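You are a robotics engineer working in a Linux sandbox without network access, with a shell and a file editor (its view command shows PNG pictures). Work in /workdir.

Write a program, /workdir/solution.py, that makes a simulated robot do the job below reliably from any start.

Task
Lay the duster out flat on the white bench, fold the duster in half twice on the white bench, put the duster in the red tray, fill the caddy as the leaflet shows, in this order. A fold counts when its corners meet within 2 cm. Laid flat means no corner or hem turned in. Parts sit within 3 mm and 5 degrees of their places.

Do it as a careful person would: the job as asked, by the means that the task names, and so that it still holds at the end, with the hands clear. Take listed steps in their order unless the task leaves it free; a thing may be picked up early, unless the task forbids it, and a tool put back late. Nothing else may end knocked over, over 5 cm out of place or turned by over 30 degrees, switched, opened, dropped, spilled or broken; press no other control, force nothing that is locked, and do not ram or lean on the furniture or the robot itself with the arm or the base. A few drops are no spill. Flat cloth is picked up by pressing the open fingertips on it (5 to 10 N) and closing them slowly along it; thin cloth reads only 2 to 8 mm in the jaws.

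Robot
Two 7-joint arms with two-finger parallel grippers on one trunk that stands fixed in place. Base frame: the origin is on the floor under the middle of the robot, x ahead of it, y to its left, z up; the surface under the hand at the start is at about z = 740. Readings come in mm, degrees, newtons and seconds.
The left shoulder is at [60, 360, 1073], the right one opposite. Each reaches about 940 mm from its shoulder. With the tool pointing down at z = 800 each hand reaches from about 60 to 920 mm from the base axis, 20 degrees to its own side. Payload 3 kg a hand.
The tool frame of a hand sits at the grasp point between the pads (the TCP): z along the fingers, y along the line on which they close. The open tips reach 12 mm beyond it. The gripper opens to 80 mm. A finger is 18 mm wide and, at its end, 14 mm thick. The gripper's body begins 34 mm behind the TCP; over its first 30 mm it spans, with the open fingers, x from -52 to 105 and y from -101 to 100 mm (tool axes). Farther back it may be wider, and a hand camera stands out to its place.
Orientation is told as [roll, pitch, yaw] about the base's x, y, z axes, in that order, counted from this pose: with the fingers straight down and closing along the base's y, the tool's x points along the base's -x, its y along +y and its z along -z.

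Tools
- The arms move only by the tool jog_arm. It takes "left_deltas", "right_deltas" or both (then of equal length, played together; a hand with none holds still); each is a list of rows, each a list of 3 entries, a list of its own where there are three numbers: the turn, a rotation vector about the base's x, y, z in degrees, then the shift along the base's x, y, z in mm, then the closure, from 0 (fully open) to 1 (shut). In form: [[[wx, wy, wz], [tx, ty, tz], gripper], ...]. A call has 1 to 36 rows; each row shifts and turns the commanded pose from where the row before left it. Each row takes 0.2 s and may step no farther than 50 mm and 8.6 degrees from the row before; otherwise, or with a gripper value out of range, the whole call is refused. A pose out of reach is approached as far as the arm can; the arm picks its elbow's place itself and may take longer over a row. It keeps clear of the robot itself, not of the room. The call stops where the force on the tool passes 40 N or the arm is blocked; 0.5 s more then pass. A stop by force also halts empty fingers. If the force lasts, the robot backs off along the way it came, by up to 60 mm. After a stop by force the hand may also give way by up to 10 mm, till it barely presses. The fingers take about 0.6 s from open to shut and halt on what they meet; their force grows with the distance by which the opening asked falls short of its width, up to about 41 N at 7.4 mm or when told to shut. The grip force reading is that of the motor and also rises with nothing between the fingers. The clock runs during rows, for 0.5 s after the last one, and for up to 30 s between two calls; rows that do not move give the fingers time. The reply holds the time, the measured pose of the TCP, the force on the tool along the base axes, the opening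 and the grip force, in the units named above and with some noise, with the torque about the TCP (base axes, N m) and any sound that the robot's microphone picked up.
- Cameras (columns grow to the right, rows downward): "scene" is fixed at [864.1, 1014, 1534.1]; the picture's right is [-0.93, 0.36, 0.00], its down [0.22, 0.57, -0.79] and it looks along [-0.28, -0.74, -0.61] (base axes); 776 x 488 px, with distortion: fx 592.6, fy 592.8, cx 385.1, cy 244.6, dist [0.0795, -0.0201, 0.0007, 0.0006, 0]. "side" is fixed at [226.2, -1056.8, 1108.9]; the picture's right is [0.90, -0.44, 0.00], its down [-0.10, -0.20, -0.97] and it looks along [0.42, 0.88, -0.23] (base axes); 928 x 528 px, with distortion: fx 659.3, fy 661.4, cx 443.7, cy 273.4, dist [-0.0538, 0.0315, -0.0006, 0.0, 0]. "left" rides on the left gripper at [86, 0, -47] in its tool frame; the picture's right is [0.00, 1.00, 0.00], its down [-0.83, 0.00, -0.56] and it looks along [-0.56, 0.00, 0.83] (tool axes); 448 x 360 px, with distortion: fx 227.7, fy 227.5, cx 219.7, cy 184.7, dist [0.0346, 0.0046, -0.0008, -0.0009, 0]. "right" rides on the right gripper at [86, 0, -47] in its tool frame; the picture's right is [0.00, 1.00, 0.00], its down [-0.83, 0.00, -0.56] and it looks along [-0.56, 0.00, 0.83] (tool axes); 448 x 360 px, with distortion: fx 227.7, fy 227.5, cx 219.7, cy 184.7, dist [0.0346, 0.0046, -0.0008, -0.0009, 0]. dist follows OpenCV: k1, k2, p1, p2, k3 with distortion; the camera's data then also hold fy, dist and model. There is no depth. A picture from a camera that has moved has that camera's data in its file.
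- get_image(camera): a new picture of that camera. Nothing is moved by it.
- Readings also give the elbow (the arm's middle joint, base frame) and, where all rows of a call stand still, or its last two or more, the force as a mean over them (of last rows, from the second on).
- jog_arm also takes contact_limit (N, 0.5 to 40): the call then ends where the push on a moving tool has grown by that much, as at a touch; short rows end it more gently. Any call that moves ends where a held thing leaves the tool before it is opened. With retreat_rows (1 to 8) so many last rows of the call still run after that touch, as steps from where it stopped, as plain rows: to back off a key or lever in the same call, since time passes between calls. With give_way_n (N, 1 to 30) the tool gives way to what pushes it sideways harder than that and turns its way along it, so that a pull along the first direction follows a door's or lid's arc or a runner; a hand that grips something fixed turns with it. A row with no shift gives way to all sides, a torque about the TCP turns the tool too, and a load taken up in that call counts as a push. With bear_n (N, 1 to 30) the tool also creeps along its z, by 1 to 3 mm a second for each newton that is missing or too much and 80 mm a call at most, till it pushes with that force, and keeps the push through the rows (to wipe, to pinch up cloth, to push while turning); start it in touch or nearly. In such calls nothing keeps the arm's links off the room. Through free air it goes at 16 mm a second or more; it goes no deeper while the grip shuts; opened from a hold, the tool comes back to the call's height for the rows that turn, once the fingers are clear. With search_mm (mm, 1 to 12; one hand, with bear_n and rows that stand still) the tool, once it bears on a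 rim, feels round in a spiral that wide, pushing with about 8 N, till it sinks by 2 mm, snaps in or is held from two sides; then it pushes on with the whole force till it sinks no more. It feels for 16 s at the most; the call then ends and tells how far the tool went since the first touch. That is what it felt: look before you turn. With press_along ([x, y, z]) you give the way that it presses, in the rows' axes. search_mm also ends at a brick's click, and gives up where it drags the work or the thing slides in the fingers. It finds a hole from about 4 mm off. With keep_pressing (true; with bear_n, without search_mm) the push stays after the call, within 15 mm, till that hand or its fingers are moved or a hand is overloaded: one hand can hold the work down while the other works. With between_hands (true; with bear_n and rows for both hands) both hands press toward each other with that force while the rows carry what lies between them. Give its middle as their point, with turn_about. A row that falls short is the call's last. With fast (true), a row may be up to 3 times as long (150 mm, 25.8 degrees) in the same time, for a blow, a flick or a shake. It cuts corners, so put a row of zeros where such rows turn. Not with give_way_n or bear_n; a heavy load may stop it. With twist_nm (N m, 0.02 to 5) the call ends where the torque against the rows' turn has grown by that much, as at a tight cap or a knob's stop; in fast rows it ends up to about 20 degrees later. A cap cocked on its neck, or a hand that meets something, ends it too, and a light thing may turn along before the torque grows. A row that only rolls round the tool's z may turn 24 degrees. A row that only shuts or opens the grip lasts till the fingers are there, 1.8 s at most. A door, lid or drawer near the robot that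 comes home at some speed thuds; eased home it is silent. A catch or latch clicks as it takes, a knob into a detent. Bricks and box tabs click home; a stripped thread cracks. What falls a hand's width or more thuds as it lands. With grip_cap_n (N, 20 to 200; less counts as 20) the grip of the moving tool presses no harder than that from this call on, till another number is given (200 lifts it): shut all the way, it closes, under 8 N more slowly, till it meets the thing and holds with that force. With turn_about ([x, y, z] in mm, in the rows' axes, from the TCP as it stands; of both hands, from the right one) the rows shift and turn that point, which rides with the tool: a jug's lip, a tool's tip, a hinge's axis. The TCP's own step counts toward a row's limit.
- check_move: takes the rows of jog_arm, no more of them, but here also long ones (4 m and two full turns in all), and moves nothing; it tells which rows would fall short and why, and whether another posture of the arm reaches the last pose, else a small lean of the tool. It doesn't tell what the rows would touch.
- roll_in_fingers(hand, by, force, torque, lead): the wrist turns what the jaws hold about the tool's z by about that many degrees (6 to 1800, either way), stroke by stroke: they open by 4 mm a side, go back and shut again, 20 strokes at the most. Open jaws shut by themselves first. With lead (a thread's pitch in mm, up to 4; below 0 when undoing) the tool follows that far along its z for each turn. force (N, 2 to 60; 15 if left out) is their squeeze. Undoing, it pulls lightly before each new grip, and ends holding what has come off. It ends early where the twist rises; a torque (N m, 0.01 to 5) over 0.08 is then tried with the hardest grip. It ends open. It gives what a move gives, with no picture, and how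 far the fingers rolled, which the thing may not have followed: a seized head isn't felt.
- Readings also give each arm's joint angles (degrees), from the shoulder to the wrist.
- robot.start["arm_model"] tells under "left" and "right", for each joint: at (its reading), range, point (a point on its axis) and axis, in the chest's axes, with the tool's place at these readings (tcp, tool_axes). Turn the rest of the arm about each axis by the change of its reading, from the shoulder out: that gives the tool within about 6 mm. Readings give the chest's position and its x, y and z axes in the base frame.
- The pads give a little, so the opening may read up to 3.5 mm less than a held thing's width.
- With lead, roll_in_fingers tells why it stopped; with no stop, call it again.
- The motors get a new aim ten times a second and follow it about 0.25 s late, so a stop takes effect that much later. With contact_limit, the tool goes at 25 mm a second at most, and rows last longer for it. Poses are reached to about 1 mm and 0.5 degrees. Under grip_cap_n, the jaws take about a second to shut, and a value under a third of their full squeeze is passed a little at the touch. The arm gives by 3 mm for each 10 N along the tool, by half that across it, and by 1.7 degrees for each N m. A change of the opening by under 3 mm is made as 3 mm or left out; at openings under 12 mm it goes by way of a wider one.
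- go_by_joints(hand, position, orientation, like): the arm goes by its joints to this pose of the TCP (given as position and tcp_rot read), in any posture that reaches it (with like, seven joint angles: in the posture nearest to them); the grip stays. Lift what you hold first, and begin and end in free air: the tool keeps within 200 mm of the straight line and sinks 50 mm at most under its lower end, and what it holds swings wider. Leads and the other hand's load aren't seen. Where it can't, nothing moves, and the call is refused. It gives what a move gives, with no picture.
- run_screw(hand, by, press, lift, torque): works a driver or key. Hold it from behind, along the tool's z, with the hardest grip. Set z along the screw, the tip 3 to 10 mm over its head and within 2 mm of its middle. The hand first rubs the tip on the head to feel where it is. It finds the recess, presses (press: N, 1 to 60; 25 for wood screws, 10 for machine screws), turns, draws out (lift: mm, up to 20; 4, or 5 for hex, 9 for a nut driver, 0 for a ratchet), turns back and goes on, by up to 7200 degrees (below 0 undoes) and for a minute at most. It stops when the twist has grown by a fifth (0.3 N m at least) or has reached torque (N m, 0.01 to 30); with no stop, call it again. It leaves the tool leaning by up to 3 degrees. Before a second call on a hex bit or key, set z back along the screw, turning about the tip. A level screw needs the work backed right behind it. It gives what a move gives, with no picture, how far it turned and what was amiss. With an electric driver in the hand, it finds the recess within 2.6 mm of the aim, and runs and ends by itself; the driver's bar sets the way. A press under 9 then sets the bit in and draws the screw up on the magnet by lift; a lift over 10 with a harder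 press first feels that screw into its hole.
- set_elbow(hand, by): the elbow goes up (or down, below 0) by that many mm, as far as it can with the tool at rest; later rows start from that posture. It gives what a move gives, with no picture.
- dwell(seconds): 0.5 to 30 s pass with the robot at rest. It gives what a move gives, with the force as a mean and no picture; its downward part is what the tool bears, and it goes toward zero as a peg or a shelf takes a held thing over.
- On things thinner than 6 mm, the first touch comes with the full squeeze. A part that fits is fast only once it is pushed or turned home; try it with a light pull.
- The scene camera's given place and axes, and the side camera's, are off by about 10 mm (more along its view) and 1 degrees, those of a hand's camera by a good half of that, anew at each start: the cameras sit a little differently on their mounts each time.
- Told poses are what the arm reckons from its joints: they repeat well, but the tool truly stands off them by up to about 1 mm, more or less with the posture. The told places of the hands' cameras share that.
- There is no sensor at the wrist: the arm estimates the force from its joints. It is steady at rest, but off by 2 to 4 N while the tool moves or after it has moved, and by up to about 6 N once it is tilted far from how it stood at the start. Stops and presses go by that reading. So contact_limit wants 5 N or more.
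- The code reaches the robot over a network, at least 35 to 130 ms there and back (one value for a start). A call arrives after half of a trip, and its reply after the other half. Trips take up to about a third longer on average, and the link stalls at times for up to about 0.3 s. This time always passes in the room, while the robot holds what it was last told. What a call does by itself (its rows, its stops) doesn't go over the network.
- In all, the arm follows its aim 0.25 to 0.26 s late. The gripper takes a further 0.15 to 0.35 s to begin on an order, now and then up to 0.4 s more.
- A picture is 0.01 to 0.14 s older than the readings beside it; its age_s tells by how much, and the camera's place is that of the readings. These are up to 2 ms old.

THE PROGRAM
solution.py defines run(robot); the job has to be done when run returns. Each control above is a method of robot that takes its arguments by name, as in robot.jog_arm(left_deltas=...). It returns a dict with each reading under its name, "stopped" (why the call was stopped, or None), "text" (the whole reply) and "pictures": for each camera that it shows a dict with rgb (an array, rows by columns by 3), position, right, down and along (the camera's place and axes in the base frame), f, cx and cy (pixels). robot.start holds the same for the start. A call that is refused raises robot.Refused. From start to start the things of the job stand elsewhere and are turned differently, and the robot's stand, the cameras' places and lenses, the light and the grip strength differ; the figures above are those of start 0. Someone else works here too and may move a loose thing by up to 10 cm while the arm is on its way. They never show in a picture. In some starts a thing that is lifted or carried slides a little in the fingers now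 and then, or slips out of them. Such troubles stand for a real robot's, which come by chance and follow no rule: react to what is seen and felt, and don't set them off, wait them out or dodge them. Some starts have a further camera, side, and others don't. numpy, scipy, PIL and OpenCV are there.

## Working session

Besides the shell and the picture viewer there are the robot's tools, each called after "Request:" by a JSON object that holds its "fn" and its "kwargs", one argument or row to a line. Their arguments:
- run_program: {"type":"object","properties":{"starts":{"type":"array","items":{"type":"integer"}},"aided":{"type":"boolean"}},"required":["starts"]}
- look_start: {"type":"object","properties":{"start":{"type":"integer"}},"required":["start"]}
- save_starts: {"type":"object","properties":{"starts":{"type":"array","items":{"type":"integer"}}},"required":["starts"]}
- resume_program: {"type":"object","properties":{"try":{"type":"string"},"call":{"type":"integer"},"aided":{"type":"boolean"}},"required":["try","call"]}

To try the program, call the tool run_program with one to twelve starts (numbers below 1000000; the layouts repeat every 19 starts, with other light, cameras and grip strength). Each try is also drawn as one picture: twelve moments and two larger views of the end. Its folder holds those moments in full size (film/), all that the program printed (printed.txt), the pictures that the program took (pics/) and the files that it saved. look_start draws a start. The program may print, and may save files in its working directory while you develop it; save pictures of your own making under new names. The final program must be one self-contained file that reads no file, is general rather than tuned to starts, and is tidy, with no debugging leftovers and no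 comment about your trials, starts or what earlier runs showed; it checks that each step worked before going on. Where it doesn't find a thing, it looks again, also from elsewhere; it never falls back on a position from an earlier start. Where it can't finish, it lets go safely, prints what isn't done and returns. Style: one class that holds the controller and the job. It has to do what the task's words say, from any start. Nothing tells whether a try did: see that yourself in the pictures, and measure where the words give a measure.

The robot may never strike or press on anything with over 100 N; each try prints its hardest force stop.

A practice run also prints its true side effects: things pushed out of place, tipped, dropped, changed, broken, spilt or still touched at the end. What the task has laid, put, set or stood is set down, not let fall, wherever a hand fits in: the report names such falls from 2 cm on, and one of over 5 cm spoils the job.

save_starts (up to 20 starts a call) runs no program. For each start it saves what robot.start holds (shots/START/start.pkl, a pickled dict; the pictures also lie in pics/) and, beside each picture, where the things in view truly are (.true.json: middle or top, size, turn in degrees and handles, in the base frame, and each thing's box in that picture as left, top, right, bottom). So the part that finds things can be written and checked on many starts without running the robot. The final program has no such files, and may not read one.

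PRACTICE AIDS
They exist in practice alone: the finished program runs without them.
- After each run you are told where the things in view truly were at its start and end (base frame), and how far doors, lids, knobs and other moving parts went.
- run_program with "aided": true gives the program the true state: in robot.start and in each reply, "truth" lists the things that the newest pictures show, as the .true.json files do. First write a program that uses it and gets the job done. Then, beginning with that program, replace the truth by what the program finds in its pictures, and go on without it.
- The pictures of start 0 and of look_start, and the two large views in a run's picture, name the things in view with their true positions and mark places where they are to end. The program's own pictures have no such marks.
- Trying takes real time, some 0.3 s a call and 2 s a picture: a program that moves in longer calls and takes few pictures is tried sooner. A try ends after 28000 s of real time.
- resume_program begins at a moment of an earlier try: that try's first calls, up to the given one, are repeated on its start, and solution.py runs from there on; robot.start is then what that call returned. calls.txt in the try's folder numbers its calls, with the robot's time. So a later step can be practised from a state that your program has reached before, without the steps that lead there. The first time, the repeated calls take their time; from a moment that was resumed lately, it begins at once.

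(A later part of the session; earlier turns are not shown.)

```bash
cd /workdir; cat src/c_see.py src/d_survey.py
```

```text
    # ---------------------------------------------------------------- cameras

    def picture(self, camera):
        shot = self.robot.get_image(camera=camera)['pictures'][camera]
        view = {'camera': camera, 'rgb': np.asarray(shot['rgb']), 'place': np.array(shot['position'], float),
                'axes': np.column_stack([shot['right'], shot['down'], shot['along']]),
                'focal': np.array([shot['f'], shot.get('fy', shot['f'])]), 'centre': np.array([shot['cx'], shot['cy']]),
                'dist': np.array(shot.get('dist', np.zeros(5)), float)}
        return self.toned(view)

    def toned(self, view):
        """Adds each pixel's tone against the bench, whose shading is fitted as a smooth field."""
        soft = cv2.GaussianBlur(view['rgb'].astype(np.float32), (0, 0), 0.7) + 4
        rows, columns = np.indices(soft.shape[:2])
        x, y = columns / soft.shape[1] - 0.5, rows / soft.shape[0] - 0.5
        terms = np.stack([np.ones_like(x), x, y, x * x, x * y, y * y], -1)
        u, v = columns[:CLEAR_ROWS:6, ::6].ravel(), rows[:CLEAR_ROWS:6, ::6].ravel()
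        ground, light, basis = self.on_level(view, np.column_stack([u, v]), BENCH), np.log(soft[v, u]), terms[v, u]
        grey = np.ptp(light, axis=1) < 0.3
        likely = grey & (ground[:, 0] > 250) & (ground[:, 0] < 950) & (np.abs(ground[:, 1]) < 620)
        likely = likely if likely.sum() > 50 else np.ones_like(grey)
        keep = likely & (light.mean(1) > np.percentile(light[likely].mean(1), 75) - 0.25)
        for _ in range(3):
            field = np.linalg.solve(basis[keep].T @ basis[keep] + np.diag([1e-6] + [0.3] * 5), basis[keep].T @ light[keep])
            keep = likely & (np.abs(light - basis @ field).max(1) < 0.15)
        red, green, blue = np.moveaxis(soft / np.exp(terms @ field), -1, 0)
        total = red + green + blue
        tones = np.stack([np.log(total / 3), (red - green) / total, ((red + green) / 2 - blue) / total], -1)
        return dict(view, soft=soft, tones=tones.astype(np.float32))

    def lens(self, view, mount=None):
        """The camera's place and axes, corrected by what is known of its mount."""
        mount = self.mount[view['camera']] if mount is None else mount
        return view['place'] + view['axes'] @ mount[:3], view['axes'] @ spin(mount[3:])

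    def project(self, view, points, mount=None):
        place, axes = self.lens(view, mount)
        local = (np.asarray(points, float) - place) @ axes
        depth = np.maximum(local[..., 2], 1e-3)
        x, y = np.clip(local[..., 0] / depth, -3, 3), np.clip(local[..., 1] / depth, -3, 3)
        k1, k2, p1, p2, k3 = view['dist']
        r2 = np.minimum(x * x + y * y, 2.5)
        radial = 1 + r2 * (k1 + r2 * (k2 + r2 * k3))
        return np.stack([x * radial + 2 * p1 * x * y + p2 * (r2 + 2 * x * x),
                         y * radial + p1 * (r2 + 2 * y * y) + 2 * p2 * x * y], -1) * view['focal'] + view['centre']

    def on_level(self, view, pixels, z):
        """Where the lines of sight through these pixels meet the level z."""
        (fx, fy), (cx, cy) = view['focal'], view['centre']
        flat = cv2.undistortPoints(np.asarray(pixels, float).reshape(-1, 1, 2), np.array([[fx, 0, cx], [0, fy, cy], [0, 0, 1]]), view['dist'])
        place, axes = self.lens(view)
        lines = np.column_stack([flat[:, 0], np.ones(len(flat))]) @ axes.T
        return place + lines * ((z - place[2]) / np.minimum(lines[:, 2], -1e-3))[:, None]

    def tones_at(self, view, points):
        """The tones seen at these points, and which of them lie in the picture clear of the fingers."""
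        u, v = np.moveaxis(np.rint(self.project(view, points)).astype(int), -1, 0)
        seen = (u >= 0) & (u < view['rgb'].shape[1]) & (v >= 0) & (v < CLEAR_ROWS)
        return view['tones'][v * seen, u * seen], seen

    @staticmethod
    def aim(target, out, distance, slant=0.0):
        """The hand pose whose camera sees `target` clear of the fingers, from `slant` degrees toward `out`."""
        turn = facing(out, slant - 24)
        toward = spin(slant * np.cross(UP, unit(at(out, 0)))) @ UP
        return target + toward * distance - turn @ CAMERA, turn

    # ---------------------------------------------------------------- finding things

    @staticmethod
    def yellow(view):
        """For each pixel, the share of it that is duster."""
        red, green, blue = np.moveaxis(cv2.GaussianBlur(view['rgb'].astype(np.float32), (0, 0), 0.8), -1, 0)
        chroma = np.minimum(red, green) - blue
        sure = (chroma > 0.17 * (red + green + blue) + 6) & (green > 0.68 * red) & (green < 1.15 * red)
        sure = cv2.erode(sure.astype(np.uint8), np.ones((3, 3), np.uint8)).astype(np.float32)
        weight = cv2.blur(sure, (9, 9))
        level = cv2.blur(chroma * sure, (9, 9)) / np.maximum(weight, 1e-4)
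        return np.where(weight > 0.02, np.maximum(np.clip(chroma / np.maximum(level, 1), 0, 1), sure), 0).astype(np.float32)

    @staticmethod
    def red(view):
        return view['tones'][..., 1] * 2.5

    def patch(self, view, colour, height):
        """The outline of the largest patch of a colour on the bench, counter-clockwise with a point every 2 mm."""
        fine = cv2.resize(colour(view), None, fx=3, fy=3, interpolation=cv2.INTER_CUBIC)
        best, most, (low, high) = None, 7000.0, self.bench_area(0)
        for contour in cv2.findContours((fine > 0.5).astype(np.uint8), cv2.RETR_EXTERNAL, cv2.CHAIN_APPROX_NONE)[0]:
            if len(contour) > 200:
                points = self.on_level(view, (contour[:, 0] - 1.0) / 3, BENCH + height)[:, :2]
                size = cv2.contourArea(points.astype(np.float32))
                if size > most and np.all((low < points.mean(0)) & (points.mean(0) < high)):
                    best, most = points, size
        return None if best is None else evenly(np.mean([np.roll(best, k, 0) for k in range(-3, 4)], 0), 2.0)

    def likeness(self, views, marks, poses):
        """How well the marks match the pictures at each of these poses, from 0 to 1."""
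        cos, sin = np.cos(np.radians(poses[:, 2:])), np.sin(np.radians(poses[:, 2:]))
        points, normals = (np.stack([cos * m[:, 0] - sin * m[:, 1], sin * m[:, 0] + cos * m[:, 1], 0 * cos + m[:, 2]], -1) for m in (marks, marks[:, 3:]))
        points += np.column_stack([poses[:, :2], np.full(len(poses), BENCH)])[:, None]
        colour = np.hypot(marks[:, 7], marks[:, 8])
        spread = np.column_stack([0.07 + 0.28 * np.abs(marks[:, 6]) + colour, 0.016 + 0.27 * np.abs(marks[:, 7:9])])
        weight = np.maximum(marks[:, 9], 0) * (1 + 30 * colour)
        total, cover = 0.0, 0.15 * len(views)
        for view in views:
            tones, seen = self.tones_at(view, points)
            match = np.exp(-0.5 * (((tones - marks[:, 6:9]) / spread) ** 2).sum(-1)) * seen
            front = (normals * unit(self.lens(view)[0] - points)).sum(-1)
            own = weight * np.maximum(front - 0.15, 0)
            ring = (marks[:, 9] < 0) & (front < 0.15)
            share = (own * seen).sum(1) / (own.sum(1) + 1e-9)
            total = total + (own * match).sum(1) / (own.sum(1) + 1e-9) - 0.8 * share * (ring * match).sum(1) / (ring.sum(1) + 1e-9)
            cover = cover + share
        return total / cover

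    def search(self, views, thing, low, high, step, taken=None):
        """The best pose of a thing in a region, away from the points `taken`, with its likeness."""
        cells = np.stack(np.meshgrid(np.arange(low[0], high[0], step), np.arange(low[1], high[1], step), [thing['yaws'][len(thing['yaws']) // 2]]), -1).reshape(-1, 3)
        if taken is not None:
            cells = cells[cKDTree(taken[:, :2]).query(cells[:, :2], distance_upper_bound=20)[0] > 16]
        if not len(cells):
            return np.r_[low[:2], 0], 0.0
        cells = cells[np.argsort(-self.likeness(views, thing['key'], cells))[:250 if step < 10 else 700]]
        poses = np.array([(x, y, yaw) for x, y, _ in cells for yaw in thing['yaws']], float)
        turning = len(thing['yaws']) > 1
        moves = np.array([(x, y, yaw) for x in (-step, 0, step) for y in (-step, 0, step) for yaw in ((-12, 0, 12) if turning else (0,))])
        for scale in (0.5, 0.3, 0.15):
            poses = (poses[np.argsort(-self.likeness(views, thing['marks'], poses))[:6], None] + moves * scale).reshape(-1, 3)
        scores = self.likeness(views, thing['marks'], poses)
        return poses[np.argmax(scores)], scores.max()

    def edges(self, view, thing, pose, reach):
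        """Points on the thing's rim as seen, their outward directions, and the brightness steps found next to them."""
        hull = thing['hull']
        pixels = self.project(view, posed(hull, pose))
        ring = cv2.convexHull(pixels.astype(np.float32), returnPoints=False)[:, 0]
        points, normals = [], []
        for a, b in zip(ring, np.roll(ring, -1)):
            step = pixels[b] - pixels[a]
            count = int(np.clip(np.linalg.norm(step) / 3, 1, 60))
            trim = 0.06 if count > 4 else 0.0
            points += [hull[a] + (hull[b] - hull[a]) * (trim + (1 - 2 * trim) * (k + 0.5) / count) for k in range(count)]
            normals += [unit([step[1], -step[0]])] * count
        points, normals = np.array(points), np.array(normals)
        spots = self.project(view, posed(points, pose))
        offsets = np.arange(-reach - 1, reach + 1.1, 0.5)
        probes = (spots[:, None] + normals[:, None] * offsets[:, None]).astype(np.float32)
        colours = cv2.remap(view['soft'], probes[..., 0], probes[..., 1], cv2.INTER_LINEAR)
        slope = (colours[:, 4:] - colours[:, :-4]).sum(2)
        marks = thing['marks'][thing['marks'][:, 9] > 0]
        if marks[0, 6] > 0:
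            slope *= np.where(points[:, 2] > thing['height'] - 1, -1, 1)[:, None] if thing['upright'] else 1
        peak = np.clip(np.argmax(slope * np.exp(-(offsets[2:-2] / reach) ** 2 / 2), 1), 1, slope.shape[1] - 2)
        before, top, after = (slope[np.arange(len(peak)), peak + k] for k in (-1, 0, 1))
        shift = offsets[2 + peak] + 0.25 * np.clip((after - before) / np.maximum(2 * top - before - after, 1e-3), -2, 2)
        keep = (top > 22) & (spots > 3).all(1) & (spots[:, 0] < view['rgb'].shape[1] - 4) & (spots[:, 1] < CLEAR_ROWS + 8)
        return points[keep], normals[keep], (spots + normals * shift[:, None])[keep]

    def settle(self, views, thing, pose, reaches=(5, 3, 2), hand=None):
        """Fits the thing's rim to the pictures, and a hand's camera mount with it; also tells each view's agreement."""
        values = np.r_[pose, 0.0, self.mount[hand] if hand else []]
        for reach in reaches:
            found = [self.edges(view, thing, values[:3], reach) for view in views]

            def misfits(x):
                return [((self.project(view, posed(points, x), x[4:] if hand else None) - steps) * normals).sum(1) + x[3]
                        for view, (points, normals, steps) in zip(views, found)]

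            def misfit(x):
                return np.concatenate(misfits(x) + [(x[:3] - pose) * 0.01, x[3:4] * 2, x[4:] * np.array([0.04] * 3 + [0.5] * 3)[:len(x) - 4]])

            values = least_squares(misfit, values, loss='cauchy', f_scale=reach / 5).x
            if hand:
                self.mount[hand] = values[4:]
        return values[:3], np.array([np.mean(np.abs(m) < 0.8) if len(m) > 8 else np.nan for m in misfits(values)])

    def label_side(self, views, pose):
        """The caddy's pose, turned so that its dark pockets lie where they should."""
        rims = np.array([at(POCKETS[name], RIM) + ray(a) * PARTS[name]['girth'] * 0.42
                         for name in PARTS if PARTS[name]['round'] for a in range(0, 360, 20)])

        def lightness(candidate):
            return np.mean(np.concatenate([tones[seen, 0] for tones, seen in (self.tones_at(v, posed(rims, candidate)) for v in views)]))

        return min((pose, pose + [0, 0, 180]), key=lightness)

    def bench_edge(self, views, start, way):
        """How far the bench's top reaches from `start` along `way`."""
        runs = np.arange(0.0, 500.0, 4.0)
        points = at(start, BENCH) + runs[:, None, None] * way + np.linspace(-110, 110, 12)[:, None] * np.cross(UP, way)
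        dark, count = 0, 0
        for view in views:
            tones, seen = self.tones_at(view, points)
            dark = dark + (seen & (tones[..., 0] < -0.4) & (np.abs(tones[..., 2]) < 0.06) & (tones[..., 1] < 0.06)).sum(1)
            count = count + seen.sum(1)
        ends = np.flatnonzero((dark > 0.55 * count) | (count == 0))
        return runs[ends[0] if len(ends) else -1] - 10


    # ---------------------------------------------------------------- the survey

    def look(self, **aims):
        """Takes each named hand to its (target, side, distance, slant) and returns the hands' pictures in turn."""
        self.move({h: [self.risen(h, 980), self.aim(at(spot, BENCH), ray(out), distance, slant) + (0.0,)]
                   for h, (spot, out, distance, slant) in aims.items()}, rest=1)
        return [self.picture(h) for h in aims]

    def bench_area(self, margin):
        """The lowest and highest x and y on the bench, less a margin; generous while its edges aren't known."""
        if self.right_edge is None:
            return (300, -650), (960, 650)
        low = np.array([self.near_edge, self.right_edge])
        return low + margin, low + (BENCH_DEPTH - margin, BENCH_WIDTH - margin)

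    def hunt_caddy(self, views):
        """The caddy's rough pose, from these pictures or from further ones."""
        latest = views
        for spot in ((520, 300), (620, 100), (620, 480), (450, 480), (450, 50), None):
            pose, score = self.search(latest, CADDY, *self.bench_area(60), 16)
            self.note('hunt', pose.round(), round(score, 2))
            if score > 0.38:
                return pose
            if spot is not None:
                latest = [self.look(left=(spot, out, 520, 10))[0] for out in (180, 120)]
                views += latest
        raise GiveUp('the caddy was not found')

    def part_stations(self):
        x = self.near_edge + 150
        return [((x, 140), 130, 400, 15), ((x, 440), 200, 400, 15), ((x + 70, 280), 180, 500, 0)]

    def caddy_stations(self, caddy):
        return [(caddy, 260, 340, 10), (caddy - 80 * AHEAD, 90, 390, 20), (caddy, 10, 370, 0)]

    def fit_caddy(self, views, pose, hand=None):
        pose = self.search(views, CADDY, pose - 40, pose + 41, 10)[0]
        pose, agreement = self.settle(views, CADDY, pose, (12, 6, 3, 2), hand)
        self.things['caddy'] = CADDY, self.label_side(views, pose)
        self.note('caddy', pose.round(1), agreement.round(2), self.mount['left'].round(1))

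    def survey(self):
        """Finds everything on the bench and works out how the hands' cameras truly sit."""
        self.move({h: self.risen(h, 1100) for h in HANDS})
        left, _ = self.look(left=((520, 280), 180, 500, 0), right=((540, -330), 180, 500, 0))
        tray, right = self.see_tray((540, -330), 500.0)
        left, right = [left], [right]

        def look_on(*stations):
            for pair in zip(*stations):
                for views, view in zip((left, right), self.look(**dict(zip(HANDS, pair)))):
                    views.append(view)

        self.near_edge = tray[0] - self.bench_edge(right, tray, -AHEAD)
        look_on(self.part_stations(), [(tray - 170 * ACROSS, 180, 420, 0), (tray + 210 * ACROSS, 180, 440, 0)])
        self.right_edge = tray[1] - self.bench_edge(right, tray, -ACROSS)
        caddy = self.hunt_caddy(left)
        look_on(self.caddy_stations(caddy), [(tray, 180, 300, 0), (tray + 40 * ACROSS, 330, 400, 5), (tray, 270, 330, 10)])
        self.fit_caddy(left, caddy, 'left')
        tray, agreement = self.settle(right, TRAY, tray, (12, 6, 3, 2), 'right')
        self.things['tray'] = TRAY, tray
        self.near_edge = tray[0] - self.bench_edge(right, tray, -AHEAD)
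        self.right_edge = tray[1] - self.bench_edge(right, tray, -ACROSS)
        self.note('tray', tray.round(1), agreement.round(2), self.mount['right'].round(1), 'edges', round(self.near_edge), round(self.right_edge))
        pose, score = self.search(left, LEAFLET, (self.near_edge + 300, -150), (self.near_edge + BENCH_DEPTH, 600), 8)
        if score > 0.3:
            self.things['leaflet'] = LEAFLET, pose
        heap = self.patch(right[2], self.yellow, 2.0)
        heap = self.see_duster(np.array([self.near_edge + 250, 0, 0])) if heap is None else heap
        self.find_parts(left, list(PARTS), heap)
        return heap

    def blanked(self, view, heap):
        """The picture with the heaped duster painted over, since its colour is near the brush's."""
        bulk = np.vstack([heap[::8] + BENCH * UP, heap[::8] * 0.8 + heap.mean(0) * 0.2 + (BENCH + 55) * UP])
        cover = cv2.convexHull(self.project(view, bulk).astype(np.int32))
        return dict(view, tones=cv2.fillConvexPoly(view['tones'].copy(), cover, (0, 0, 0)))

    def find_parts(self, views, names, heap=None):
        """Finds these parts, the clearest first; one that is faint or may have fallen is looked at from close by."""
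        for name in names:
            self.things.pop(name, None)

        def best(name, pictures):
            if name == 'brush' and heap is not None:
                pictures = [self.blanked(view, heap) for view in pictures]
            low, high = self.bench_area(8)
            return max(((thing,) + self.search(pictures, thing, low + (0, 300), high - (150, 0), 6, self.skins())
                        for thing in [UPRIGHT[name]] + LYING[name] * (self.misses[name] > 0)), key=lambda find: find[2])

        found = {name: best(name, views) for name in names}
        for name in sorted(names, key=lambda n: -found[n][2]):
            thing, pose, score = found[name]
            if np.linalg.norm(self.skins()[:, :2] - pose[:2], axis=1).min() < 14:
                thing, pose, score = best(name, views)
            seen = views
            for spot in [pose] + [(self.near_edge + x, y) for x, y in ((150, 140), (150, 440), (200, -100))]:
                if score > 0.3 and (seen is not views or not self.misses[name]):
                    break
                seen = [self.look(left=(spot, out, 330, 22))[0] for out in (150, 260)]
                thing, pose, score = best(name, seen)
            self.note('part', name, thing['upright'], pose.round(), round(found[name][2], 2), round(score, 2), self.probe(name, pose))
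            if score > 0.25:
                self.things[name] = thing, self.settle(seen, thing, pose)[0]

    # ---------------------------------------------------------------- the tray

    def see_tray(self, near=None, distance=400.0):
        """Looks down on the tray, from elsewhere too if it isn't at `near`; returns its pose and the picture."""
        near = self.things['tray'][1] if near is None else near
        others = [(560, -330), (820, -450), (560, -50), (450, -480)]
        for tries in range(8):
            view = self.look(right=(near, 180, distance, np.clip((near[0] - 620) / 9, 0, 36)))[0]
            outline = self.patch(view, self.red, TRAY['height'])
            if outline is None:
                near, distance = others[tries % len(others)], 500.0
                continue
            near, sides, yaw = cv2.minAreaRect(outline[:, :2].astype(np.float32))
            self.note('see_tray', np.round(near), np.round(sides), round(yaw))
            if np.abs(np.subtract(sides, TRAY['girth'])).max() < 28:
                pose = self.settle([view], TRAY, np.r_[near, wrap(yaw, 90)], (8, 4, 2))[0]
                self.things['tray'] = TRAY, pose
                self.note('tray', pose.round(1), self.probe('tray', pose))
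                return pose, view
            distance = 500.0
        raise GiveUp('the red tray was not found')

    def slide_tray(self, goal):
        """Takes the tray by its rim and slides it to `goal`, in stages if no one hold reaches."""
        for _ in range(6):
            tray = self.see_tray()[0]
            if gap(tray, goal) < 16:
                return
            holds = []
            for side in range(0, 360, 90):
                outward = ray(tray[2] + side)
                place = at(tray, BENCH + 21) + outward * 121
                turn = facing(self.out_for('right', place, outward))
                for share in np.arange(1, 0.2, -0.1):
                    travel = at(goal[:2] - tray[:2], 0) * share
                    if all(300 < gap(p, SHOULDER['right']) < 778 for p in (place, place + travel)):
                        holds.append((share + 0.2 * abs(unit(travel) @ outward), place, turn, travel))
                        break
            for _, place, turn, travel in sorted(holds, key=lambda hold: -hold[0]):
                down = [(at(place, 900), turn, 0.72), (at(place, BENCH + 46),)]
                along = [(place + travel + UP,)]
                if not self.reachable({'right': down + along}):
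                    continue
                if self.move({'right': down}) and self.move({'right': (place,)}, 6, contact_limit=8):
                    self.jaws({'right': 0})
                    if 1.5 < self.width('right') < 9:
                        self.tray_home = tray if self.tray_home is None else self.tray_home
                        self.move({'right': along}, 30)
                        self.things['tray'] = TRAY, tray + at(self.place('right') - place, 0)
                    self.jaws({'right': 20})
                self.shift({'right': 60 * UP})
                break
        raise GiveUp('the tray could not be slid to its place')
```

```bash
cd /workdir; cat src/g_caddy.py; cat e18.py; cat e19.py; ls runs 2>/dev/null | tail -20; ls
```

```text
    # ---------------------------------------------------------------- filling the caddy

    def pocket(self, name):
        caddy = self.things['caddy'][1]
        return np.r_[posed(at(POCKETS[name], 0), caddy)[:2], caddy[2]]

    def see_parts(self, loose):
        """Looks over the caddy and the parts afresh; returns those that aren't in their pockets."""
        views = [self.look(left=station)[0] for station in self.part_stations()]
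        caddy = self.hunt_caddy(views)
        views += [self.look(left=station)[0] for station in self.caddy_stations(caddy)]
        self.fit_caddy(views, caddy)
        seated = {name: self.likeness(views[-3:], SEATED[name]['marks'], self.pocket(name)[None])[0] for name in PARTS}
        self.note('seated', {n: (n not in loose, round(float(s), 2)) for n, s in seated.items()})
        loose = [name for name in PARTS if seated[name] < (0.42 if name in loose and self.misses[name] else 1 if name in loose else 0.12)]
        for name in set(PARTS) - set(loose):
            self.things[name] = SEATED[name], self.pocket(name)
        self.find_parts(views, loose)
        return loose

    def room(self, place, turn, opening, points):
        """The worth of a pose of the left hand: its clearance, less a little for a wound wrist."""
        if not self.in_range('left', place, turn):
            return -10.0
        return min(self.clearance(place, turn, opening, points, 3), 14) - max(0, self.wound('left', place, turn) - 80) / 12

    def grips(self, name):
        """Ways to take a part and set it in its pocket, the roomiest first: the hand's side at each, and its lean."""
        part, pose = self.things[name]
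        points, height, pocket = self.skins(name), BENCH + part['height'] - 11, self.pocket(name)
        takes = range(0, 360, 15) if part['round'] else pose[2] + np.array([90, 270])
        puts = range(0, 360, 15) if part['round'] else pocket[2] + np.array([90, 270])
        found = []
        for lean in (0, 10, -10, 20, -20, 28, -28):
            taking = {a: self.room(at(pose, height), facing(ray(a), lean), part['neck'] + 22, points) for a in takes}
            putting = {a: self.room(at(pocket, height + FLOOR), facing(ray(a), lean), part['neck'] + 9, points) for a in puts}
            found += [(min(taking[a], putting[b]) + (taking[a] + putting[b]) / 8 - abs(lean) / 10 - abs(wrap(a - b)) / 120, a, b, lean)
                      for a in takes for b in puts if min(taking[a], putting[b]) > 1]
        return sorted(found, reverse=True)

    def fallen_grips(self, name):
        """Ways to lift a fallen part and stand it on a free spot or, failing that, to lay it there turned to suit the hand."""
        part, pose = self.things[name]
        points, head = self.skins(name), spin(pose[2] * UP) @ part['turn'] @ UP
        opening = np.ptp(posed(part['hull'], pose) @ np.cross(UP, head)) + 22
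        spots = np.array([(self.near_edge + x, y, 0) for x in range(110, 231, 30) for y in range(-60, 421, 30)], float)
        spot = spots[np.argmax(np.minimum(cKDTree(points[:, :2]).query(spots[:, :2])[0], 140) + spots[:, 1] / 100)]
        found = []
        for reach, lean, side in product((part['height'] - 14, part['height'] * 0.6), (50, 40, 20, 0, -20, -40), (1, -1)):
            place = posed(part['origin'], pose) + head * reach
            place, turn = at(place, max(place[2], BENCH + 17)), facing(head * side, lean * side)
            taking, stands = self.room(place, turn, opening, points), lean >= 40
            for bearing in range(0, 360, 30) if stands else [225 - heading(head)]:
                put = at(spot, BENCH + reach) if stands else at(spot, place[2])
                put_turn = spin(bearing * UP) @ spin(90 * stands * np.cross(head, UP)) @ turn
                least = min(taking, self.room(put, put_turn, opening, points)) if taking > 1 else 0
                if least > 1:
                    found.append((min(least, 8) + 6 * stands + reach / 40 - abs(wrap(bearing)) / 100, place, turn, put, put_turn, opening))
        return sorted(found, key=lambda grip: -grip[0])

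    def stand_up(self, grips):
        """Lifts a fallen part by the first of these grips that the arm can make, and sets it down again."""
        for _, place, turn, put, put_turn, opening in grips[:12] + grips[12::6]:
            down = [(at(place, 960), turn, 1 - opening / 80), (place + 40 * UP,)]
            over = [(at(place, 960),), (at(put, 960), put_turn), (put + 18 * UP,)]
            if self.reachable({'left': down + [(place,)] + over}):
                break
        else:
            return
        self.note('stand_up', place.round(), turn[:, 2].round(2), put.round(), put_turn[:, 2].round(2))
        if self.move({'left': [self.risen('left', 960)] + down}) and self.move({'left': (place,)}, 6, contact_limit=8):
            self.jaws({'left': 0})
            self.note('gripped', self.width('left'))
            if self.holds('left') and not self.move({'left': over}, 25) and self.holds('left'):
                self.move({'left': [self.risen('left', 960), down[0][:2], (place + 18 * UP,)]}, 25)
            if self.holds('left'):
                self.shift({'left': -32 * UP}, step=3, contact_limit=6)
        self.jaws({'left': opening})
        self.move({'left': self.risen('left', 960)}, 20)
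        self.move({'left': REST['left']})

    def headroom(self, name, start, end):
        """How high a part's foot has to be to pass over what stands between two places."""
        points = self.skins(name, 'leaflet')
        path = np.linspace(start[:2], end[:2], 40)
        near = cKDTree(path).query(points[:, :2])[0] < PARTS[name]['girth'] / 2 + 22
        return points[near, 2].max(initial=BENCH) + 18

    def take(self, name, side, lean):
        """Looks at a part from just over it and grips it; returns the hand's place, or None."""
        part, pose = self.things[name]
        height, opening = BENCH + part['height'] - 11, part['neck'] + 22
        self.move({'left': [self.risen('left', 900), (at(pose, 910), facing(ray(side), lean), 0.0)]})
        self.move({'left': (at(pose, max(height + 62, 885)),)}, rest=1)
        views = [self.picture('left')]
        rough, score = self.search(views, part, pose - 12, pose + 12, 3)
        fine, agreement = self.settle(views, part, pose if gap(rough, pose) < 5 else rough, (8, 5, 3))
        self.note('take', name, side, lean, round(score, 2), (fine - pose).round(1), agreement.round(2), self.probe(name, fine))
        if score < 0.12:
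            return None
        side += 0 if part['round'] else wrap(fine[2] - pose[2], 180)
        self.things[name] = part, fine
        if not (self.move({'left': (at(fine, height + 30), facing(ray(side), lean), 1 - opening / 80)}, 20) and
                self.move({'left': (at(fine, height),)}, 6, contact_limit=8)):
            return None
        self.jaws({'left': 0})
        self.note('gripped', self.width('left'), self.now['left_wrist_force'])
        return self.place('left') if -6 < self.width('left') - part['neck'] < 6 else None

    def seat(self, name, side, lean):
        """Lowers the held part into its pocket, feeling for the opening if it meets the rim; tells whether it went in."""
        floor = BENCH + PARTS[name]['height'] - 11 + FLOOR
        depth = RIM - FLOOR
        if not self.move({'left': (at(self.pocket(name), floor + depth + 6), facing(ray(side), lean))}, 12, contact_limit=8, rest=2) and not self.holds('left'):
            return False
        bias = float(np.clip(self.now['left_wrist_force'][2], -5, 5))
        if not self.move({'left': (at(self.pocket(name), floor + depth - 10),)}, 2.5, contact_limit=5) and self.holds('left'):
            self.jog({'left': [[[0, 0, 0], [0, 0, 0], 1.0]] * 3}, bear_n=9 + bias, search_mm=5, press_along=[0, 0, -1])
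            self.note('searched', (self.place('left') - at(self.pocket(name), floor)).round(1), self.now['text'][:200])
        if self.holds('left') and self.place('left')[2] < floor + depth - 6:
            self.move({'left': (at(self.place('left'), floor - 4),)}, 3, contact_limit=6)
        self.note('seat', name, (self.place('left') - at(self.pocket(name), floor)).round(1), self.now['left_wrist_force'], self.width('left'))
        return self.holds('left') and self.place('left')[2] < floor + 13

    def release(self, name):
        self.jaws({'left': PARTS[name]['neck'] + 9})
        self.move({'left': [(self.place('left') + 25 * UP,), self.risen('left', 900)]}, 20)

    def next_part(self, loose):
        """The part to take next, with its grips: the first of the leaflet's present row that leaves the hand room."""
        choices = []
        for name in loose:
            grips = [] if name not in self.things else self.grips(name) if self.things[name][0]['upright'] else self.fallen_grips(name)
            if grips:
                choices.append((min(grips[0][0], 9) - 20 * (POCKETS[name][1] < 0) - 3 * self.misses[name], name, grips))
                if choices[-1][0] in (9, -11):
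                    break
        return max(choices, key=lambda choice: choice[0], default=(0, None, []))[1:]

    def put_in(self, name, grips):
        """Moves one part from the bench into its pocket; tells whether that worked."""
        pose, hold = self.things[name][1], PARTS[name]['height'] - 11
        for _, take, put, lean in grips[:60:5]:
            pocket = self.pocket(name)
            level = max(self.headroom(name, pose, pocket) + hold, BENCH + hold + RIM + 30)
            taking, putting = facing(ray(take), lean), facing(ray(put), lean)
            if self.reachable({'left': [(at(pose, 910), taking), (at(pose, BENCH + hold),), (at(pose, level),),
                                        (at(pocket, level), putting), (at(pocket, BENCH + hold),)]}):
                break
        else:
            return False
        origin = self.take(name, take, lean)
        if origin is None:
            self.jaws({'left': min(80, max(self.width('left'), PARTS[name]['neck'] + 22))})
            self.move({'left': self.risen('left', 900)}, 20)
            return False
        taking, level = self.turn('left'), max(level, 885)
        if self.move({'left': [(at(origin, level),), (at(pocket, level), putting)]}, 30, rest=1):
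            caddy = self.things['caddy'][1]
            fine, agreement = self.settle([self.picture('left')], CADDY, caddy, (6, 3, 2))
            self.note('caddy', put, (fine - caddy).round(1), agreement.round(2), self.probe('caddy', fine), self.probe('pocket', name, fine))
            if agreement[0] > 0.4:
                self.things['caddy'] = CADDY, fine
                if self.seat(name, put + fine[2] - caddy[2], lean):
                    self.release(name)
                    self.things[name] = SEATED[name], self.pocket(name)
                    return True
        if self.holds('left'):
            self.move({'left': [self.risen('left', level), (at(origin, level), taking), (origin + 16 * UP,)]}, 30)
            self.move({'left': (origin - 3 * UP,)}, 3, contact_limit=6)
        self.release(name)
        return False

    def fill_caddy(self):
        """Sets the parts in their pockets in the leaflet's order, looking everything over after a mishap and at the end."""
        self.move({'right': [self.risen('right', 950), REST['right']]})
        loose, fresh = list(PARTS), False
        while True:
            self.unwind('left')
            if not (fresh and loose):
                loose = self.see_parts(loose)
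            if not loose:
                return
            hopeful = [name for name in loose if self.misses[name] < 7]
            if not hopeful:
                raise GiveUp('not in the caddy: ' + ', '.join(loose))
            name, grips = self.next_part(hopeful)
            upright = name is not None and self.things[name][0]['upright']
            fresh = upright and self.put_in(name, grips)
            if name is not None and not upright:
                self.stand_up(grips)
            self.note('PUT', name, upright, fresh, grips[0][0] if grips else None)
            for tried in [name] if name else hopeful:
                self.misses[tried] += 0.5 if fresh else 1 if name else 2
            if fresh:
                loose.remove(name)

class Exp(Dev):
    def setup(j):
        r = j.rng
        j.tip_inset, j.tip_margin = [(18, 28), (40, 40)][int(r.random() < 0.65)]
        j.note('SETUP', j.tip_inset, j.tip_margin)
    def vary(j):
        r = j.rng
        if j.fumbles: return
        j.flank = bool(r.random() < 0.45)
        j.margin, j.fold_margin = int(r.choice([13, 35, 55])), int(r.choice([13, 35, 55]))
        j.first_inset = int(r.choice([4, 8]))
        j.rise = int(r.choice([7, 7, 20]))
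        j.fold_way = int(r.choice([1, -1]))
        j.tilt = float(r.choice([0, 15]))
        j.high = bool(r.random() < 0.35)
        j.arc = Dev.arc[:-2] + ((0.97, 33), (1, 22)) if j.high else Dev.arc
        j.short = (25 + 8 * j.high, 20 + 8 * j.high)
    def laid(j, kind, ends):
        j.note('LAID', kind, 'rise', j.rise, 'flank', j.flank, round(gap(j.place('left'), j.place('right'))), {h: j.width(h) for h in HANDS})
    def fold(j, spots, goals):
        j.note('FOLDING', len(spots), 'tilt', j.tilt, 'high', j.high, {h: g[:2].round().tolist() for h, g in goals.items()})
        return super().fold(spots, goals)
    def stow(j, near):
        j.count += 1
        if j.count == 3:
            ok = super().stow(near)
            j.note('STOWED', ok)
        return False
def run(robot):
    j = Exp(robot); j.setup(); j.count = 0
    guarded(j, 3400, lambda: j.put_duster_away(j.survey().mean(0)))

class Exp(Dev):
    def smooth(j, *a):
        super().smooth(*a)
        j.robot.get_image(camera='right'); j.note('AFTER', np.array(j.T['duster']['own_corners'], int).tolist())
def go(j):
    j.adopt()
    j.note('STOWED', j.stow(j.fold_duster(j.zone)))
def run(robot):
    j = Exp(robot)
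    guarded(j, 1100, lambda: go(j))
020_start47
020_start48
020_start49
020_start55
020_start56
021_start40
022_start40
023_start57
023_start58
023_start59
023_start60
023_start61
023_start62
023_start63
023_start64
023_start65
023_start66
023_start67
023_start68
024_start40
__pycache__
cal.py
core.py
core_old.py
dev.py
e1.py
e10.py
e11.py
e12.py
e13.py
e14.py
e15.py
e16.py
e17.py
e18.py
e19.py
e2.py
e3.py
e4.py
e5.py
e6.py
e7.py
e8.py
e9.py
ed.py
f1.py
folds.py
grip.py
hk.py
hooks.py
hs.py
kink.py
last.sh
lib.py
mk.sh
mont.py
mounts.py
mounts_dev.py
pics
pin.py
runs
seq.py
seq2.py
setup.py
shots
solution.py
src
src_ctx5
src_ctx6
src_ctx7
start0
t1.py
t10.py
t11.py
t12.py
t13.py
t14.py
t15.py
t2.py
t3.py
t4.py
t5.py
t6.py
t7.py
t8.py
t9.py
tong.py
top.py
truth.py
v
views.py
wr.py
```

```bash
cd /workdir; ls runs/024_start40; grep -v "press\|joints" runs/024_start40/log.txt | cut -c1-220 | head -90
```

```text
calls.txt
film
film.png
log.txt
pics
printed.txt
solution.py
views.pkl
[  4 196.7|  12] TRUE [[418, -415, 741], [427, -87, 744], [602, -85, 743], [613, -410, 745]] top 759.0 open 0.75
[  4 196.7|  12] sheet [[429, -89], [421, -414], [680, -411], [672, -84]] folds 0 round 0 [ -8. -73.  -6. -90.] [2.3 1.8 3.3 8.3] creases 4
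[  4 196.7|  12] spread 0.74 stale 0 draws 0 fumbles 0
[  5 196.7|  13] DO hem 45 [([430.0, -88.0], 13, 4), ([421.0, -416.0], 13, 4)] lean 10
[ 10 208.6|  46] STOP stopped in row 9 (right hand): the force on the tool passed its limit at 40 N (the reading [ 451. -404.  756.] [0.4, 0.6, 2.7]
[ 11 209.5|  51] pinched {'left': 2.4, 'right': 2.9} []
[ 18 225.0| 109] TRUE [[691, -430, 747], [673, -106, 752], [342, -114, 741], [361, -447, 742]] top 752.0 open 1.0
[ 18 225.0| 109] sheet [[344, -113], [363, -447], [695, -427], [676, -98]] folds 0 round 0 [ 2.  0. -3. -1.] [4.5 3.4 3.5 6. ] creases 0
[ 19 225.0| 109] smooth [676. -98.   0.] 6.0 0
[ 26 240.2| 146] AFTER [[691, -430, 747], [676, -101, 745], [342, -114, 741], [361, -447, 742]]
[ 29 245.8| 157] TRUE [[691, -430, 747], [676, -101, 745], [342, -114, 741], [361, -447, 742]] top 749.0 open 1.0
[ 29 245.8| 157] sheet [[343, -112], [362, -448], [694, -426], [676, -99]] folds 0 round 1 [ 3.  0. -5.  0.] [4.6 4.  3.1 3.8] creases 0
[ 29 245.8| 157] fold1 1 13 4 lean 10
[ 30 245.8| 158] FOLDING 2 tilt 15.0 {'left': [375.0, -123.0], 'right': [392.0, -433.0]}
[ 36 257.7| 186] pinched {'left': 2.2, 'right': 1.7} ()
[ 42 269.6| 223] TRUE [[373, -433, 743], [364, -128, 752], [357, -104, 741], [370, -439, 741]] top 758.0 open 0.5
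[ 42 269.6| 223] sheet [[359, -106], [372, -437], [539, -431], [516, -96]] folds 1 round 0 [-2.  1.  3. -7.] [2.8 2.4 3.5 5.4] creases 863
[ 42 269.6| 223] spread 0.49 stale 0 draws 0 fumbles 0
[ 43 269.6| 224] DO edge 357 [([359.0, -105.0], 20, 6), ([373.0, -436.0], 20, 6)] lean 10
[ 50 282.9| 260] pinched {'left': 2.9, 'right': 2.6} ['left', 'right']
[ 56 290.9| 286] TRUE [[369, -431, 752], [364, -129, 756], [365, -109, 741], [366, -430, 744]] top 758.0 open 0.5
[ 56 290.9| 286] sheet [[366, -110], [371, -433], [536, -434], [524, -95]] folds 0 round 0 [ -10. -167.    5. -174.] [3.7 2.8 5.6 6.3] creases 0
[ 56 290.9| 286] spread 0.48 stale 0 draws 0 fumbles 1
[ 57 290.9| 287] DO edge 351 [([367.0, -109.0], 50, 58), ([371.0, -435.0], 50, 58)] lean 10
[ 60 298.6| 303] STOP stopped in row 7 (right hand): the force on the tool passed its limit at 40 N (the reading [ 429. -384.  756.] [0.1, 0.8, 4.3]
[ 67 307.9| 341] pinched {'left': 2.4, 'right': 4.3} ['left', 'right']
[ 73 315.9| 363] TRUE [[406, -433, 747], [380, -133, 748], [384, -107, 741], [402, -431, 745]] top 766.0 open 0.43
[ 73 315.9| 363] sheet [[380, -109], [408, -438], [536, -437], [538, -98]] folds 0 round 0 [  -3. -205.    6. -174.] [8.1 4.6 3.6 3.4] creases 1716
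[ 73 315.9| 363] spread 0.43 stale 0 draws 0 fumbles 2
[ 74 315.9| 364] DO edge 372 [([385.0, -110.0], 20, 9), ([413.0, -434.0], 20, 9)] lean 10
[ 83 331.2| 412] pinched {'left': 12.5, 'right': 0.0} ['left', 'right']
[ 89 340.9| 432] TRUE [[387, -429, 748], [391, -130, 747], [388, -105, 741], [382, -425, 744]] top 761.0 open 0.45
[ 89 340.9| 432] sheet [[391, -106], [389, -432], [525, -440], [547, -102]] folds 0 round 0 [  -7. -198.    6. -177.] [4.3 5.8 8.1 6.2] creases 1598
[ 89 340.9| 432] spread 0.43 stale 0 draws 0 fumbles 3
[ 90 340.9| 433] DO edge 373 [([392.0, -106.0], 50, 58), ([390.0, -428.0], 50, 58)] lean 10
[ 94 349.2| 450] STOP stopped in row 2 (right hand): the force on the tool passed its limit at 40 N (the reading [ 448. -380.  756.] [0.3, 1.2, 2.1]
[ 95 350.8| 457] STOP stopped in row 3 (right hand): the force on the tool passed its limit at 40 N (the reading [ 448. -380.  757.] [1.6, -1.2, 2.4]
[ 96 352.4| 464] STOP stopped in row 3 (right hand): the force on the tool passed its limit at 40 N (the reading [ 448. -380.  756.] [1.2, 0.6, 2.8]
[ 98 354.4| 471] STOP stopped in row 2 (right hand): the force on the tool passed its limit at 40 N (the reading [ 449. -380.  756.] [0.2, -0.6, 5.5]
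[100 357.8| 487] pinched {'left': 12.0, 'right': 4.3} ['left', 'right']
[106 365.8| 515] TRUE [[401, -430, 751], [400, -130, 747], [395, -106, 741], [391, -428, 744]] top 772.0 open 0.4
[106 365.8| 515] sheet [[402, -101], [395, -431], [528, -437], [527, -102]] folds 0 round 0 [  -3. -199.    2. -208.] [7.9 3.3 7.  4. ] creases 1474
[106 365.8| 515] spread 0.39 stale 0 draws 0 fumbles 4
[107 365.8| 516] DO edge 392 [([400.0, -112.0], 20, 9), ([393.0, -432.0], 20, 9)] lean 10
[113 377.9| 562] pinched {'left': 3.1, 'right': 3.1} ['left', 'right']
[119 386.7| 584] TRUE [[396, -426, 755], [406, -149, 764], [408, -112, 755], [404, -422, 741]] top 768.0 open 0.4
[119 386.7| 584] sheet [[405, -115], [405, -438], [540, -437], [531, -94]] folds 0 round 0 [  -9. -198.   10. -205.] [ 3.2  8.2  3.4 10.6] creases 1661
[119 386.7| 584] spread 0.39 stale 0 draws 0 fumbles 5
[120 386.7| 585] DO edge 348 [([405.0, -116.0], 50, 58), ([405.0, -409.0], 50, 58)] lean 20
[127 401.4| 628] pinched {'left': 6.7, 'right': 3.6} ['left', 'right']
[133 409.4| 662] TRUE [[430, -422, 756], [425, -144, 754], [431, -107, 748], [437, -423, 741]] top 774.0 open 0.37
[133 409.4| 662] sheet [[429, -110], [441, -441], [571, -431], [532, -100]] folds 0 round 0 [  -1. -203.    0. -229.] [5.4 9.1 5.  4.8] creases 1792
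[133 409.4| 662] spread 0.35 stale 0 draws 0 fumbles 6
[134 409.4| 662] draw_out [ 468. -141.    0.]
[140 421.3| 707] pinched {'right': 11.3} ()
[149 440.5| 784] TRUE [[515, -445, 747], [607, -609, 741], [570, -569, 741], [585, -398, 755]] top 789.0 open 0.26
[149 440.5| 784] sheet [[524, -464], [624, -646], [727, -554], [615, -373]] folds 0 round 0 [-125. -196. -121. -204.] [11.5 18.4 20.6 23.5] creases 2132
[149 440.5| 784] spread 0.24 stale 0 draws 1 fumbles 0
[150 440.5| 784] draw_out [ 590. -436.    0.]
[156 451.5| 823] pinched {'right': 4.8} ()
[165 471.5| 903] TRUE [[674, -608, 741], [531, -352, 741], [491, -375, 746], [603, -587, 743]] top 788.0 open 0.31
[165 471.5| 903] sheet [[437, -375], [596, -613], [683, -622], [573, -318]] folds 0 round 0 [ -47. -245.   -9. -185.] [16.2  7.3 15.   5.4] creases 645
[165 471.5| 903] spread 0.30 stale 0 draws 2 fumbles 0
[166 471.5| 904] DO ends 117 [([573.0, -324.0], 15, 9), ([668.0, -615.0], 40, 0)] lean 10
[172 484.6| 949] pinched {'left': 2.6, 'right': 2.2} []
[174 489.0| 970] STOP stopped in row 3 (right hand): the force on the tool changed by as much as was asked; the  [ 460. -397. 1110.] [2.0, 2.5, 0.6]
[174 489.0| 970] stretched 263
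[180 502.9|1024] TRUE [[375, -426, 741], [415, -97, 749], [562, -124, 748], [577, -443, 748]] top 756.0 open 0.74
[180 502.9|1024] sheet [[413, -97], [374, -426], [640, -451], [645, -124]] folds 0 round 0 [ -2. -66.  -6. -99.] [4.6 4.8 4.7 3.2] creases 1
[180 502.9|1024] spread 0.74 stale 0 draws 0 fumbles 0
[181 502.9|1025] DO hem 54 [([417.0, -96.0], 13, 4), ([380.0, -427.0], 13, 4)] lean 10
[185 513.1|1047] STOP stopped in row 9 (right hand): the force on the tool passed its limit at 40 N (the reading [ 408. -417.  755.] [-0.4, 2.1, 9.0]
[186 514.0|1052] pinched {'left': 2.9, 'right': 2.6} []
[190 525.1|1100] END TimeUp()
```

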